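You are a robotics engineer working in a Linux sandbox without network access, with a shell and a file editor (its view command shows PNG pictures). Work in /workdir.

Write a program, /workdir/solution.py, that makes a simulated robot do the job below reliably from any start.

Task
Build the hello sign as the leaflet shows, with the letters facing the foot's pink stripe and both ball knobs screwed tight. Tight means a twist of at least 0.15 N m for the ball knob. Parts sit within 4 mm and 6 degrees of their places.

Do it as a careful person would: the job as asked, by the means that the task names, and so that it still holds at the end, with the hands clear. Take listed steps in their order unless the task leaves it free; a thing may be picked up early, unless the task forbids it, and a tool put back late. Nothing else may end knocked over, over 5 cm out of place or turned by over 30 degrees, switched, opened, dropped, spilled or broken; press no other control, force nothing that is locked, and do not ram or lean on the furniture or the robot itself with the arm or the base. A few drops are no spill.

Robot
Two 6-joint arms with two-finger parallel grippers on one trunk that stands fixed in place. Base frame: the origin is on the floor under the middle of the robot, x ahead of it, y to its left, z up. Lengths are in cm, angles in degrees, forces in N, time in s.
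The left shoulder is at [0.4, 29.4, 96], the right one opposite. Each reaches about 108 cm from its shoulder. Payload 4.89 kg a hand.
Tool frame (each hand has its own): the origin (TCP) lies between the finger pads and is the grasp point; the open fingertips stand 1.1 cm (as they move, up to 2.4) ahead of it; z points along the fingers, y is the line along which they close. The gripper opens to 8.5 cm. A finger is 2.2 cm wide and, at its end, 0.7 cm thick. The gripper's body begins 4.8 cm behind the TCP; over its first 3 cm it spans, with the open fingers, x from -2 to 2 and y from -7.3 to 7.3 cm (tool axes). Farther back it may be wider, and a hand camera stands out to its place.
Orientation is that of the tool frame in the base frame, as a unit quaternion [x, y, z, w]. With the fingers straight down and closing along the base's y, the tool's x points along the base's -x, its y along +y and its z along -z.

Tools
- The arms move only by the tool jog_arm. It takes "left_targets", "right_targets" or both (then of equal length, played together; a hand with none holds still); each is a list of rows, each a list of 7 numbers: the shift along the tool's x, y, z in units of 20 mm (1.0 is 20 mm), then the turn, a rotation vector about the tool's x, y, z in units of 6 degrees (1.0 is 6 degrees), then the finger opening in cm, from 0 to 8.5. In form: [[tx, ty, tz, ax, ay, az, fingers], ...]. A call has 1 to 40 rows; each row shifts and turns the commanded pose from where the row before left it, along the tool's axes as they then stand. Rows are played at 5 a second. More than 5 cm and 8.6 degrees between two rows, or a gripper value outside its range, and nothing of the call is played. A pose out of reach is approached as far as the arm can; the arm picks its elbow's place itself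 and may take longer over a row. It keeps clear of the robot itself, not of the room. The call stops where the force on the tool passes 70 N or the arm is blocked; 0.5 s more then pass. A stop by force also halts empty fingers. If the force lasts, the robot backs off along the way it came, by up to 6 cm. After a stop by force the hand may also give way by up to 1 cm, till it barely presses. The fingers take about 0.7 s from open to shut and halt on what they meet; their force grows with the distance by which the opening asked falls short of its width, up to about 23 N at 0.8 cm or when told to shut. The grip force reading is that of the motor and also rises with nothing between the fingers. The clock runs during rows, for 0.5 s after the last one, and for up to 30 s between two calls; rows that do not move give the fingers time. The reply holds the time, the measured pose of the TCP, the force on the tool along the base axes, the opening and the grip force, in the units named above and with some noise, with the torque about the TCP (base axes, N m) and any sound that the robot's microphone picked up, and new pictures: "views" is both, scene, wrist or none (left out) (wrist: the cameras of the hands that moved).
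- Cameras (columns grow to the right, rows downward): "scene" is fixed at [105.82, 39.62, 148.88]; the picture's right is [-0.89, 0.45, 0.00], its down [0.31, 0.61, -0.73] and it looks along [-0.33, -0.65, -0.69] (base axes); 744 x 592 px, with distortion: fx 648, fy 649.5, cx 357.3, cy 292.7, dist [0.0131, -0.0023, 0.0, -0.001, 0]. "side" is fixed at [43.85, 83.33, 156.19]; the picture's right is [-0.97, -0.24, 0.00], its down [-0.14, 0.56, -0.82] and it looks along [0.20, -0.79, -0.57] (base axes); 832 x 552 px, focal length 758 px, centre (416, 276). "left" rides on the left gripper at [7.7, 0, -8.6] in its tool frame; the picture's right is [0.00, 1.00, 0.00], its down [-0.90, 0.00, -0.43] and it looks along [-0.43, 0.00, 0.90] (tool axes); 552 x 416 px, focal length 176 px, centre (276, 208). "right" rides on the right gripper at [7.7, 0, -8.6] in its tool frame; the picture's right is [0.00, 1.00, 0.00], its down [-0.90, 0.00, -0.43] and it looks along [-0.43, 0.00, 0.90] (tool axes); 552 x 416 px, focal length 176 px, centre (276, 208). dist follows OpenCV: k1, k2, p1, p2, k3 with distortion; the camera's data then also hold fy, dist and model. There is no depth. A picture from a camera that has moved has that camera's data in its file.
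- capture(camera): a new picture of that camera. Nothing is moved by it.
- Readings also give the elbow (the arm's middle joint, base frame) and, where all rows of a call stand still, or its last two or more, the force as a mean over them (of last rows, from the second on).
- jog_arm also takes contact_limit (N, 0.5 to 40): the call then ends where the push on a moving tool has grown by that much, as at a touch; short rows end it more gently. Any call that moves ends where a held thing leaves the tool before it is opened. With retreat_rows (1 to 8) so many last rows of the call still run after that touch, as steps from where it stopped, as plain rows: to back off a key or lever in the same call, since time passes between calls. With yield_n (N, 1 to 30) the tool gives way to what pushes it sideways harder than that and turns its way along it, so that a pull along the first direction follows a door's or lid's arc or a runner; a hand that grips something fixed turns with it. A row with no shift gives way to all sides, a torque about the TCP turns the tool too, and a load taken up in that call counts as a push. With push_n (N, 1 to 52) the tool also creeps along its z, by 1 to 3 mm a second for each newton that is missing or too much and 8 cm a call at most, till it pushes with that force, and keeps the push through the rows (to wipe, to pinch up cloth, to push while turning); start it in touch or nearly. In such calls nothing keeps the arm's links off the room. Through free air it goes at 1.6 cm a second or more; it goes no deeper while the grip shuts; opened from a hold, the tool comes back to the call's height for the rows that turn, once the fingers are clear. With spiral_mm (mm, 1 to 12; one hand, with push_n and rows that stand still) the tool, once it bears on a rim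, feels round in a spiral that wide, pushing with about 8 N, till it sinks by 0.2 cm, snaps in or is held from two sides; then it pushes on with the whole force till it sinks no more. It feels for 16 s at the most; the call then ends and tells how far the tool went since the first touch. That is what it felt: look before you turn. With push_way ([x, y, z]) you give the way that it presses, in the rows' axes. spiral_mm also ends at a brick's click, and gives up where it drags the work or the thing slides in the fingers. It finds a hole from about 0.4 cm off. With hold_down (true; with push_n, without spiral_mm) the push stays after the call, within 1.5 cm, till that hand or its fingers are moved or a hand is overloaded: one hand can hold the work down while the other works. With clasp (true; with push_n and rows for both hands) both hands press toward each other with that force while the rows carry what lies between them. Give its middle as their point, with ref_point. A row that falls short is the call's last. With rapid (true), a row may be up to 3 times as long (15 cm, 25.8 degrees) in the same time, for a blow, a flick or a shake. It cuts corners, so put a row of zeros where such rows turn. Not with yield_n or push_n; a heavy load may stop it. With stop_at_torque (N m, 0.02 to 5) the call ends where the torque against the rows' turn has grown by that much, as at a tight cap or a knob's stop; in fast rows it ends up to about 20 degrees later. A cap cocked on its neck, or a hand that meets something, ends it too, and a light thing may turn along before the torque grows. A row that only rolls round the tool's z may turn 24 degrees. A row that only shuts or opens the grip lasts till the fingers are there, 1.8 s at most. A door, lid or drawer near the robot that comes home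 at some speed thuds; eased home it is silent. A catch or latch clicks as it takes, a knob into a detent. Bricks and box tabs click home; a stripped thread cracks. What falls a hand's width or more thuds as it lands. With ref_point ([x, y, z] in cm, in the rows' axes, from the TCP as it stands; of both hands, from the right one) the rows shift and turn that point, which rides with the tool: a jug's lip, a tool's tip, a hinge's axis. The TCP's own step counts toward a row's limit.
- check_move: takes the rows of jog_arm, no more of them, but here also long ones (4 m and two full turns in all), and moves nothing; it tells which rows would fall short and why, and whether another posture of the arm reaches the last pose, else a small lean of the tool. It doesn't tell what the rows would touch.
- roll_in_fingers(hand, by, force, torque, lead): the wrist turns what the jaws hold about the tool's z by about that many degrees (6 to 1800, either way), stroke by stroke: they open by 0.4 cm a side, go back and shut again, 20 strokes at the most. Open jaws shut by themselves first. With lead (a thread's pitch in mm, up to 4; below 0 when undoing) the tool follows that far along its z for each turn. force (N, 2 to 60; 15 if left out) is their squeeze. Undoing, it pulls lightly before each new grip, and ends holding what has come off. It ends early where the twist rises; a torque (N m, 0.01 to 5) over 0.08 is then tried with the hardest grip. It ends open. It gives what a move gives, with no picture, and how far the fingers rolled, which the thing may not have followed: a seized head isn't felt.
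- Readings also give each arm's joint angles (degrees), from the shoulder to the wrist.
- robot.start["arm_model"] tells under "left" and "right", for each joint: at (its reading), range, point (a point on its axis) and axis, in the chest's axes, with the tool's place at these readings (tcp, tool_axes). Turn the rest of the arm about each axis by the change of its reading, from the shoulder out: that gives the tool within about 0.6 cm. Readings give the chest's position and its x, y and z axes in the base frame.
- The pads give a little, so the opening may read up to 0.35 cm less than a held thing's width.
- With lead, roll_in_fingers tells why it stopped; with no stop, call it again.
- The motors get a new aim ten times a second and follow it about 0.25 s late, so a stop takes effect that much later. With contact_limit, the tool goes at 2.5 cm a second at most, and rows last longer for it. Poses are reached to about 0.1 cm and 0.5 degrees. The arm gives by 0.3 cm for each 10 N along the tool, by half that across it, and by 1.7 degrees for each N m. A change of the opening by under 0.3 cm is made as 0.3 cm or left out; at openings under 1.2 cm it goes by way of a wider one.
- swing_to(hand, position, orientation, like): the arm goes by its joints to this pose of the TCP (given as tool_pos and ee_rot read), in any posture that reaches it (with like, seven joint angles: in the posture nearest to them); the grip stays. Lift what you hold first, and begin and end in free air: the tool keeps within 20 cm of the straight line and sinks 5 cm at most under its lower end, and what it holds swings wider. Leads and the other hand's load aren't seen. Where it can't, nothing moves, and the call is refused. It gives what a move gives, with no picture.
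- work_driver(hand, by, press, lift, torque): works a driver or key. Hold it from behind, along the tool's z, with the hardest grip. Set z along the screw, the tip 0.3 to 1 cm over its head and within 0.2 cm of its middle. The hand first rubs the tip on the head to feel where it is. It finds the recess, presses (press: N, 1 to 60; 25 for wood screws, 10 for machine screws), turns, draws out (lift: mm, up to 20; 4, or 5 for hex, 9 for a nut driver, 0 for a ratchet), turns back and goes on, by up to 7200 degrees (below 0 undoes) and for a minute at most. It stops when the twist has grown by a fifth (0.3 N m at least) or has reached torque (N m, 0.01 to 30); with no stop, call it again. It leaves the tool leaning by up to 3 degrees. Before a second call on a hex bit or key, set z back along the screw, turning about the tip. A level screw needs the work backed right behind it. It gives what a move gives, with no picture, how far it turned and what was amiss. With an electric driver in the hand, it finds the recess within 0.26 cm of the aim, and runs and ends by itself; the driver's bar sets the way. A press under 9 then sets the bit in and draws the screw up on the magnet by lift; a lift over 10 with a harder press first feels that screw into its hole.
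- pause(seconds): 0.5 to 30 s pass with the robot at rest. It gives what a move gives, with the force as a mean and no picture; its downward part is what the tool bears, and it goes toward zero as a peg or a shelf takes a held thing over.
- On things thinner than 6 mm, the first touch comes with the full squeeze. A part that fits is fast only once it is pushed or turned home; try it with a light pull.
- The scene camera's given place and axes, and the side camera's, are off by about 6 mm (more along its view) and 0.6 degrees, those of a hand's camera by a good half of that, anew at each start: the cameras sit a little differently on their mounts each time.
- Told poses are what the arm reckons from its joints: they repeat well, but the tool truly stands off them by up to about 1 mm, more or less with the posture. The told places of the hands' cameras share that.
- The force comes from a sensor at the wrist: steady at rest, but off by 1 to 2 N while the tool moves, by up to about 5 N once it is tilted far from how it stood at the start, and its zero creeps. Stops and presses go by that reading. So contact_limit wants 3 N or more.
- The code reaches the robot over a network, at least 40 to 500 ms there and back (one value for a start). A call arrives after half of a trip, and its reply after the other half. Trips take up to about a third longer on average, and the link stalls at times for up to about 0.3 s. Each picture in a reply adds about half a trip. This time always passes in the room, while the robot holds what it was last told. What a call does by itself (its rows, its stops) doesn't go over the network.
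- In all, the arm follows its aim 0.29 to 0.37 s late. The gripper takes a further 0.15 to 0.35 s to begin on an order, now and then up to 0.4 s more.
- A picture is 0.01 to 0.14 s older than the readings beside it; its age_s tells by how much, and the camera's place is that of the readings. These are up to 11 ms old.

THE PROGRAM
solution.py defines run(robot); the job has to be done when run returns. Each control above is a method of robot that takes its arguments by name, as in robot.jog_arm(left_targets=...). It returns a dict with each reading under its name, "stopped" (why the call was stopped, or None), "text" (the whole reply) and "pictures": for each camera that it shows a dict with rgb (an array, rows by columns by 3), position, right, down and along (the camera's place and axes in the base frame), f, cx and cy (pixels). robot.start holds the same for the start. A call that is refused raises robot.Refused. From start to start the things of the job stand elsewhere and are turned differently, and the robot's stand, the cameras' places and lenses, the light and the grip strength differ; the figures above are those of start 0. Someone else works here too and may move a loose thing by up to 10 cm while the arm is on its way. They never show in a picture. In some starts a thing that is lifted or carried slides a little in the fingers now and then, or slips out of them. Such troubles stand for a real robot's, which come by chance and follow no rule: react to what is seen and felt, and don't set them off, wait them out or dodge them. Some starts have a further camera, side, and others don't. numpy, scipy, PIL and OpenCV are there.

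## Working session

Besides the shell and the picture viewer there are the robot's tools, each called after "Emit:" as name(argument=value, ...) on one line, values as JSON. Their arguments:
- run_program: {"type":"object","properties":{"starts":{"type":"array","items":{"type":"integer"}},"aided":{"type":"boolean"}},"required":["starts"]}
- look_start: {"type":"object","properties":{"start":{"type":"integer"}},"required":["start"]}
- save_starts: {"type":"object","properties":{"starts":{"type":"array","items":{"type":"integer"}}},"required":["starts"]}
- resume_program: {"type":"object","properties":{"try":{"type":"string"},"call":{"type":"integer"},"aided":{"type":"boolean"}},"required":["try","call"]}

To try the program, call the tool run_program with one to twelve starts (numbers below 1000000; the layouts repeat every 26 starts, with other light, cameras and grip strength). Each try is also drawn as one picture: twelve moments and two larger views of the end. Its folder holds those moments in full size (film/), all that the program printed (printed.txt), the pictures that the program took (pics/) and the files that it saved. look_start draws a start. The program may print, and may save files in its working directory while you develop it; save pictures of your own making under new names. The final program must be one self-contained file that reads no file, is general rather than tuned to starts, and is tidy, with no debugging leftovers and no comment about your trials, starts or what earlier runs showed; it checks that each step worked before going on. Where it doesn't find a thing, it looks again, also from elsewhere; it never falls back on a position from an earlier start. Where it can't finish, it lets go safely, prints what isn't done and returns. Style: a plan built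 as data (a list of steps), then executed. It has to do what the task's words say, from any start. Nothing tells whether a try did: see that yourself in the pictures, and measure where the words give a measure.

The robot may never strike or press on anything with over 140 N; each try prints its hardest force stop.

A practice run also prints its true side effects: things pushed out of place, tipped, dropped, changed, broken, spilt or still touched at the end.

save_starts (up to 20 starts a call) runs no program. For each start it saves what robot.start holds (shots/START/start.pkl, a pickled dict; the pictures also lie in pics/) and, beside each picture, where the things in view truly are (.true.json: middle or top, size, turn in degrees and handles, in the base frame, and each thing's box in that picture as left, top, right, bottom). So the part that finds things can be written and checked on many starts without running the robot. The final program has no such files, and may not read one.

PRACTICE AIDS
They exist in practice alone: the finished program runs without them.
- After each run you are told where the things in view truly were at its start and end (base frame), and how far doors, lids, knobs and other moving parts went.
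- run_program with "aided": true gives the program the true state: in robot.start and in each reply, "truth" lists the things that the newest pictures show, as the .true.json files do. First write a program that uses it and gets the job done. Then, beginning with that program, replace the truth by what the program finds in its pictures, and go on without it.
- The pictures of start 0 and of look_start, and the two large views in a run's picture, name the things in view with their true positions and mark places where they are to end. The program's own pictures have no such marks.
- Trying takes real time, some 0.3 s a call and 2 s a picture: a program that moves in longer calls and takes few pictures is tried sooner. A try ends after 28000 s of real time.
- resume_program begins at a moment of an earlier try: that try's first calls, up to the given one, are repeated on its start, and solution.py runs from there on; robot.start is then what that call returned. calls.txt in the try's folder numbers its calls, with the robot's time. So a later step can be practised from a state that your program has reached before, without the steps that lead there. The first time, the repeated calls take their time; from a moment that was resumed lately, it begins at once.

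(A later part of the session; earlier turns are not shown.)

```bash
cd /workdir; ls; wc -l dev/*.py; cat mkd.sh
```

```text
dev
ed.py
k0.py
lg.py
lib.py
mk.sh
mkd.sh
mkr.py
mock.py
par.sh
pics
runs
sh.py
shots
solution.py
start0
t1.py
t10.py
t11.py
t12.py
t13.py
t14.py
t15.py
t2.py
t20.py
t21.py
t22.py
t23.py
t24.py
t25.py
t26.py
t27.py
t3.py
t30.py
t31.py
t32.py
t33.py
t34.py
t35.py
t36.py
t3p.py
t4.py
t5.py
t6.py
t7.py
t8.py
t9.py
tr.py
v
   182 dev/a_geom.py
    96 dev/b_arm.py
   251 dev/c_kit.py
   239 dev/d_plan.py
    99 dev/e_arm.py
   356 dev/f_see.py
   155 dev/g_bench.py
   163 dev/h_eyes.py
   377 dev/i_build.py
    24 dev/x1.py
    15 dev/x10.py
    22 dev/x11.py
    38 dev/x2.py
    26 dev/x3.py
    19 dev/x4.py
    27 dev/x5.py
    18 dev/x6.py
    13 dev/x7.py
     9 dev/x8.py
     5 dev/x9.py
    60 dev/x_base.py
    99 dev/x_lab.py
    76 dev/x_log.py
    28 dev/x_truth.py
  2397 total
#!/bin/bash
./mk.sh a_geom.py b_arm.py c_kit.py d_plan.py e_arm.py f_see.py g_bench.py h_eyes.py i_build.py "$@"
```

```bash
cd /workdir; cat dev/a_geom.py dev/b_arm.py dev/e_arm.py
```

```text
"""Builds the HELLO sign.

Lengths are in cm and angles in degrees. A pose is a 4 x 4 matrix in the base frame.
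"""
import collections
import contextlib
import functools
import itertools
from dataclasses import astuple, dataclass, field

import cv2
import numpy as np
from scipy.spatial import ConvexHull
from scipy.spatial.transform import Rotation


# ---------------------------------------------------------------- geometry

X, Y, Z = np.eye(3)


def unit(v):
    v = np.asarray(v, float)
    return v / np.maximum(np.linalg.norm(v, axis=-1, keepdims=True), 1e-12)


def pose(place=(0, 0, 0), axes=None):
    place = np.asarray(place, float)
    axes = np.eye(3) if axes is None else np.asarray(axes, float)
    out = np.zeros(np.broadcast_shapes(place.shape[:-1], axes.shape[:-2]) + (4, 4))
    out[..., :3, :3], out[..., :3, 3], out[..., 3, 3] = axes, place, 1
    return out


def shift(x=0.0, y=0.0, z=0.0):
    return pose(np.stack(np.broadcast_arrays(x, y, z), -1))


def turn(axis, degrees):
    vectors = np.radians(np.asarray(degrees, float))[..., None] * unit(axis)
    axes = Rotation.from_rotvec(vectors.reshape(-1, 3)).as_matrix()
    return pose(axes=axes.reshape(vectors.shape + (3,)))


def aimed(place, z, y):
    """The pose at a place whose z is as given and whose y is as near as can be to the one given."""
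    z = unit(z)
    x = unit(np.cross(y, z))
    return pose(place, np.stack(np.broadcast_arrays(x, np.cross(z, x), z), -1))


def inverse(frame):
    axes = np.swapaxes(frame[..., :3, :3], -1, -2)
    return pose(-(axes @ frame[..., :3, 3:])[..., 0], axes)


def carry(frame, points):
    return np.asarray(points, float) @ np.swapaxes(frame[..., :3, :3], -1, -2) + frame[..., None, :3, 3]


def twisted(frame, twist):
    """The frame shifted and turned along its own axes by six numbers (cm, radians)."""
    return frame @ pose(twist[:3], Rotation.from_rotvec(twist[3:]).as_matrix())


def twist_between(a, b):
    step = inverse(a) @ b
    return np.r_[step[:3, 3], Rotation.from_matrix(step[:3, :3]).as_rotvec()]


def apart(a, b):
    """Distance (cm) and angle (degrees) between two poses."""
    twist = twist_between(a, b)
    return np.linalg.norm(twist[:3]), np.degrees(np.linalg.norm(twist[3:]))


def between(a, b, count):
    """Poses along the straight way from a (left out) to b."""
    share = np.arange(1, count + 1)[:, None] / count
    twist = twist_between(a, b)
    return a @ pose(share * twist[:3], Rotation.from_rotvec(share * twist[3:]).as_matrix())


def heading(direction):
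    return np.degrees(np.arctan2(direction[1], direction[0]))


def grid(xs, ys, z=0.0):
    return np.stack(np.broadcast_arrays(np.asarray(xs, float)[:, None], ys, z), -1)


@dataclass
class Boxes:
    """Oriented boxes: their poses and half sizes."""
    frames: np.ndarray
    halves: np.ndarray

    @staticmethod
    def spanning(*spans):
        """Upright boxes, each given as (x0, x1, y0, y1, z0, z1)."""
        spans = np.array(spans, float).reshape(-1, 3, 2)
        return Boxes(pose(spans.mean(2)), np.abs(spans[..., 1] - spans[..., 0]) / 2)

    @staticmethod
    def joined(groups):
        groups = [Boxes.spanning(), *groups]
        return Boxes(np.concatenate([g.frames for g in groups]), np.concatenate([g.halves for g in groups]))

    def at(self, frame):
        return Boxes(frame @ self.frames, self.halves)

    def grown(self, by):
        return Boxes(self.frames, np.maximum(self.halves + by, 1e-3))

    def only(self, which):
        return Boxes(self.frames[which], self.halves[which])

    def corners(self):
        signs = np.array(list(itertools.product((-1, 1), repeat=3)))
        return carry(self.frames, self.halves[:, None] * signs).reshape(-1, 3)

    def local(self, points):
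        axes = self.frames[:, :3, :3]
        offsets = np.einsum("kij,ki->kj", axes, self.frames[:, :3, 3])
        flat = points.reshape(-1, 3) @ axes.transpose(1, 0, 2).reshape(3, -1)
        return flat.reshape(points.shape[:-1] + offsets.shape) - offsets

    def distances(self, points):
        """Distance from each point to each box; 0 inside."""
        beyond = np.maximum(np.abs(self.local(points)) - self.halves, 0)
        return np.sqrt(np.einsum("...i,...i->...", beyond, beyond))

    def hide(self, eye, points):
        """Which of a list of points have a box between them and the eye."""
        rays, starts = points - eye, self.local(eye)
        along = unit(rays) @ (self.frames[:, :3, 3] - eye).T
        n, k = np.nonzero(along * np.abs(along) > (starts ** 2).sum(1) - (self.halves ** 2).sum(1))
        way = np.einsum("nij,ni->nj", self.frames[k, :3, :3], rays[n])
        way = np.where(np.abs(way) < 1e-9, 1e-9, way)
        middle, spread = -starts[k] / way, self.halves[k] / np.abs(way)
        enter, leave = (middle - spread).max(1), (middle + spread).min(1)
        return np.bincount(n[(enter < leave) & (enter < 1) & (leave > 0)], minlength=len(points)) > 0


NOTHING = Boxes.spanning()


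def separation(frames_a, halves_a, frames_b, halves_b):
    """The widest gap between paired boxes along any separating axis; negative where they overlap."""
    back = np.swapaxes(frames_a[:, :3, :3], 1, 2)
    axes = back @ frames_b[:, :3, :3]
    offset = (back @ (frames_b[:, :3, 3:] - frames_a[:, :3, 3:]))[..., 0]
    size = np.abs(axes)
    gap_a = np.abs(offset) - halves_a - np.einsum("nij,nj->ni", size, halves_b)
    gap_b = np.abs(np.einsum("nij,ni->nj", axes, offset)) - halves_b - np.einsum("nij,ni->nj", size, halves_a)
    one, two = [1, 2, 0], [2, 0, 1]
    across = (np.abs(offset[:, two, None] * axes[:, one] - offset[:, one, None] * axes[:, two])
              - halves_a[:, one, None] * size[:, two] - halves_a[:, two, None] * size[:, one]
              - halves_b[:, None, one] * size[:, :, two] - halves_b[:, None, two] * size[:, :, one])
    length = np.sqrt(np.maximum(1 - axes ** 2, 1e-12))
    gap_c = np.where(length > 0.05, across / length, -np.inf)
    return np.maximum(np.maximum(gap_a.max(1), gap_b.max(1)), gap_c.max((1, 2)))


def clearance(frames, halves, obstacles, enough):
    """For each of many sets of boxes, how far it stays from the obstacles, up to `enough`."""
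    halves = np.broadcast_to(halves, frames.shape[:2] + (3,))
    result = np.full(len(frames), float(enough))
    if not frames.size or not len(obstacles.frames):
        return result
    centres, radii = frames[..., :3, 3], np.linalg.norm(halves, axis=-1)
    middle = centres.mean(1)
    extent = (np.linalg.norm(centres - middle[:, None], axis=-1) + radii).max(1)
    sets, others = np.nonzero(obstacles.distances(middle) < extent[:, None] + enough)
    for first in range(0, len(sets), 20000):
        n, k = sets[first:first + 20000], others[first:first + 20000]
        local = (centres[n] - obstacles.frames[k, None, :3, 3]) @ obstacles.frames[k, :3, :3]
        beyond = np.maximum(np.abs(local) - obstacles.halves[k, None], 0)
        pair, m = np.nonzero(np.einsum("...i,...i->...", beyond, beyond) < (radii[n] + enough) ** 2)
        n, k = n[pair], k[pair]
        np.minimum.at(result, n, separation(frames[n, m], halves[n, m], obstacles.frames[k], obstacles.halves[k]))
    return result


# ---------------------------------------------------------------- the robot's build

UPPER_ARM, FOREARM, WRIST_ASIDE, WRIST_ON, HAND_LENGTH = 42.5, 39.2, 13.4, 10.0, 24.2
JOINT_LOW = np.array([-165, -90, 11, -60, 18, -173.5])
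JOINT_HIGH = np.array([165, 105, 158, 268, 162, 173.5])
JOINT_SWEEP = np.radians([85, 85, 55, 30, 27, 12])
TOOL_AT_ZERO = pose(axes=[[-1, 0, 0], [0, 0, 1], [0, 1, 0]])
CAMERA_IN_TOOL = aimed((7.7, 0, -8.6), (-0.43, 0, 0.903), (-0.903, 0, -0.43))
WIDEST = 8.5
ARM_BALLS = [np.array(balls, float) for balls in (
    [(0, 13.8, z, 7.5) for z in (-27, -18, -9, 0)] + [(0, 7, 0, 7.0), (0, 0.7, 0, 7.0)],
    [(0, 0.7, z, 6.8) for z in (-31, -25, -19, -14, -9, -4.5, 0)] + [(0, 8, 0, 4.7)],
    [(x, 0, 0, 4.7) for x in (-12, -8, -4)],
    [(0, 0, z, 4.5) for z in (-26.3, -22, -18, -15)])]
ARM_RADII = np.concatenate(ARM_BALLS)[:, 3]
FOREARM_BALLS = slice(0, 14)
HAND_MARGINS = np.array([0.1] * 2 + [0.15] * 2 + [0.3] * 9)[:, None]


class Linkage:
    """One arm's kinematics, elbow up and wrist outward. The left arm is the right one's mirror image."""

    def __init__(self, side, start):
        self.side = side
        self.base = np.add(start["chest position"], start["arm_model"][side]["point"][0])
        hand = 1 if side == "right" else -1
        self.mirror = pose(self.base, np.diag([1, hand, 1]))
        self.unmirror = np.diag([1.0, hand, 1, 1])

    def links(self, joints):
        """The frames of the turret, the elbow, the forearm's end and the wrist, and the tool's pose."""
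        q = np.moveaxis(np.asarray(joints, float), -1, 0)
        turret = self.mirror @ turn(Z, q[0])
        elbow = turret @ turn(Y, q[1]) @ shift(z=UPPER_ARM)
        end = elbow @ turn(Y, q[2]) @ shift(z=FOREARM)
        wrist = end @ turn(Y, -q[3]) @ shift(WRIST_ON, WRIST_ASIDE)
        tool = wrist @ turn(X, -q[4]) @ turn(Y, q[5]) @ TOOL_AT_ZERO @ shift(z=HAND_LENGTH) @ self.unmirror
        return turret, elbow, end, wrist, tool

    def tool(self, joints):
        return self.links(joints)[-1]

    def solve(self, tools):
        """Joint angles for tool poses, and whether each pose is within reach."""
        local = inverse(self.mirror) @ tools @ self.unmirror
        wrist = local[..., :3, 3] - HAND_LENGTH * local[..., :3, 2]
        out = np.sqrt(np.maximum(wrist[..., 0] ** 2 + wrist[..., 1] ** 2 - WRIST_ASIDE ** 2, 1e-9))
        swing = np.arctan2(wrist[..., 1], wrist[..., 0]) - np.arctan2(WRIST_ASIDE, out)
        m = turn(Z, -np.degrees(swing)) @ local @ inverse(TOOL_AT_ZERO)
        pitch = np.arctan2(-m[..., 0, 1], -m[..., 2, 1])
        bend = np.arccos(np.clip(m[..., 1, 1], -1, 1))
        roll = np.arctan2(-m[..., 1, 0], m[..., 1, 2])
        far, high = out - WRIST_ON * np.cos(pitch), wrist[..., 2] + WRIST_ON * np.sin(pitch)
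        cosine = (far ** 2 + high ** 2 - UPPER_ARM ** 2 - FOREARM ** 2) / (2 * UPPER_ARM * FOREARM)
        elbow = np.arccos(np.clip(cosine, -1, 1))
        shoulder = np.arctan2(far, high) - np.arctan2(FOREARM * np.sin(elbow), UPPER_ARM + FOREARM * np.cos(elbow))
        joints = np.degrees(np.stack([swing, shoulder, elbow, shoulder + elbow - pitch, bend, roll], -1))
        joints[..., 3] = (joints[..., 3] + 76) % 360 - 76
        return joints, ((joints >= JOINT_LOW) & (joints <= JOINT_HIGH)).all(-1)

    def balls(self, links):
        """The middles of the balls that stand for the arm."""
        return np.concatenate([carry(frame, balls[:, :3]) for frame, balls in zip(links[1:], ARM_BALLS)], -2)

    def boxes(self, joints, gap):
        """The whole arm and its hand as boxes."""
        links = self.links(joints)
        turret, elbow = links[0][:3, 3], links[1][:3, 3]
        upper_arm = np.linspace(turret, elbow, 6) + 13.8 * links[0][:3, 1]
        middles, radii = np.vstack([self.balls(links), upper_arm]), np.r_[ARM_RADII, [6.5] * 6]
        return Boxes.joined([Boxes(pose(middles), np.outer(radii, [0.9] * 3)),
                             hand_shape(round(float(gap), 1)).grown(0.1).at(links[-1])])


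def fingertip(gap):
    """How far the fingertips stand ahead of the TCP at an opening."""
    return np.sqrt(5.7 ** 2 - (np.asarray(gap) / 2 - 0.55) ** 2) - 3.27


@functools.lru_cache(None)
def hand_shape(gap):
    """The hand as boxes in the tool frame; the pads come first."""
    tip, inner = float(fingertip(gap)), gap / 2
    spans = [(1.1, 0.7, 3.75, 0.0), (0.8, 1.25, 4.2, 0.7), (1.4, 3.1, 5.4, 3.8)]
    fingers = Boxes.spanning(*[(-x, x, side * inner, side * (inner + y), tip - back, tip - front)
                               for x, y, back, front in spans for side in (-1, 1)])
    ends = np.array([(0, inner + 2.5, tip - 5), (0, min(5.9 + 0.15 * gap, 6.6), -6.2 - 0.29 * gap)])
    ends = np.array([ends * (1, -1, 1), ends])
    along = ends[:, 1] - ends[:, 0]
    levers = Boxes(aimed(ends.mean(1), along, X), np.tile([0.6, 1.4, np.linalg.norm(along[0]) / 2 + 0.5], (2, 1)))
    body = Boxes.spanning((-1.95, 1.95, -inner - 1.6, inner + 1.6, -6.5, tip - 4.1), (-2, 2, -6.4, 6.4, -9.7, -6.0),
                          (-3.75, 3.75, -3.9, 3.9, -14, -7.9), (-5.6, -3, -1.8, 1.8, -12, -8),
                          (3.7, 9.9, -1.3, 1.3, -12.4, -8.1))
    return Boxes.joined([fingers, levers, body])


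# ---------------------------------------------------------------- driving an arm

class Trouble(Exception):
    """Something did not go as it should have."""


class Blocked(Trouble):
    """No way was found to do something; nothing has been moved."""


class Arm:
    """One arm of the robot. Every move is reckoned from the pose that was last read."""

    def __init__(self, robot, side):
        self.robot, self.side = robot, side
        self.linkage = Linkage(side, robot.start)
        self.reading = robot.start
        self.opening = min(self.gap, WIDEST)

    def read(self, name):
        return self.reading[f"{self.side}_{name}"]

    @property
    def tool(self):
        return pose(self.read("tool_pos"), Rotation.from_quat(self.read("ee_rot")).as_matrix())

    @property
    def joints(self):
        return np.delete(self.read("joint angles"), 2)

    @property
    def gap(self):
        return self.read("finger_gap")

    @property
    def boxes(self):
        return self.linkage.boxes(self.joints, self.gap)

    def call(self, control, **arguments):
        """Uses one of the robot's moving controls, and tells why that was stopped, if it was."""
        try:
            self.reading = getattr(self.robot, control)(**arguments)
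        except self.robot.Refused as refusal:
            raise Trouble(str(refusal)) from refusal
        return self.reading["stopped"] or ""

    def jog(self, poses, **options):
        """Goes through the poses. Tells whether a limit that was set ended it early; any other stop is trouble."""
        steps = [twist_between(a, b) for a, b in zip([self.tool, *poses], poses)]
        rows = [[*map(float, step[:3] / 2), *map(float, np.degrees(step[3:]) / 6), float(self.opening)]
                for step in steps]
        for first in range(0, len(rows), 40):
            stopped = self.call("jog_arm", **{f"{self.side}_targets": rows[first:first + 40]}, views="none", **options)
            if "as much as was asked" in stopped:
                return True
            if stopped:
                raise Trouble(stopped)
        return False

    def line(self, goal, stride=2.0, **options):
        distance, angle = apart(self.tool, goal)
        return self.jog(between(self.tool, goal, int(max(distance / stride, angle / 6)) + 1), **options)

    def stay(self, rows=3, **options):
        return self.jog([self.tool] * rows, **options)

    def settle(self, goal):
        """Takes out what is left between the tool and its goal."""
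        for _ in range(3):
            distance, angle = apart(self.tool, goal)
            if distance < 0.06 and angle < 0.3:
                break
            self.line(goal)

    def follow(self, postures):
        """Goes along straight ways between postures, slowing at each of them."""
        for a, b in zip(postures, postures[1:]):
            fine = self.linkage.tool(np.linspace(a, b, 201))
            pace = np.array([apart(p, q) for p, q in zip(fine, fine[1:])]) / (3.0, 6.5)
            covered = np.r_[0, np.cumsum(pace.max(1))]
            count = int(covered[-1]) + 2
            share = np.linspace(0, 1, count + 2)[1:]
            eased = 0.7 * share + 0.3 * share * share * (3 - 2 * share)
            along = np.interp(eased * covered[-1], covered, np.linspace(0, 1, 201))
            way = self.linkage.tool(a + along[:, None] * (b - a))
            self.jog(way)
            if apart(self.tool, way[-1])[0] > 1.5:
                raise Trouble("the arm did not get through")

    def grip(self, opening, **options):
        self.opening = opening
        self.stay(**options)

    def weigh(self):
        """The upward force on the tool."""
        self.call("pause", seconds=1.0)
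        return self.read("contact_force")[2]
```

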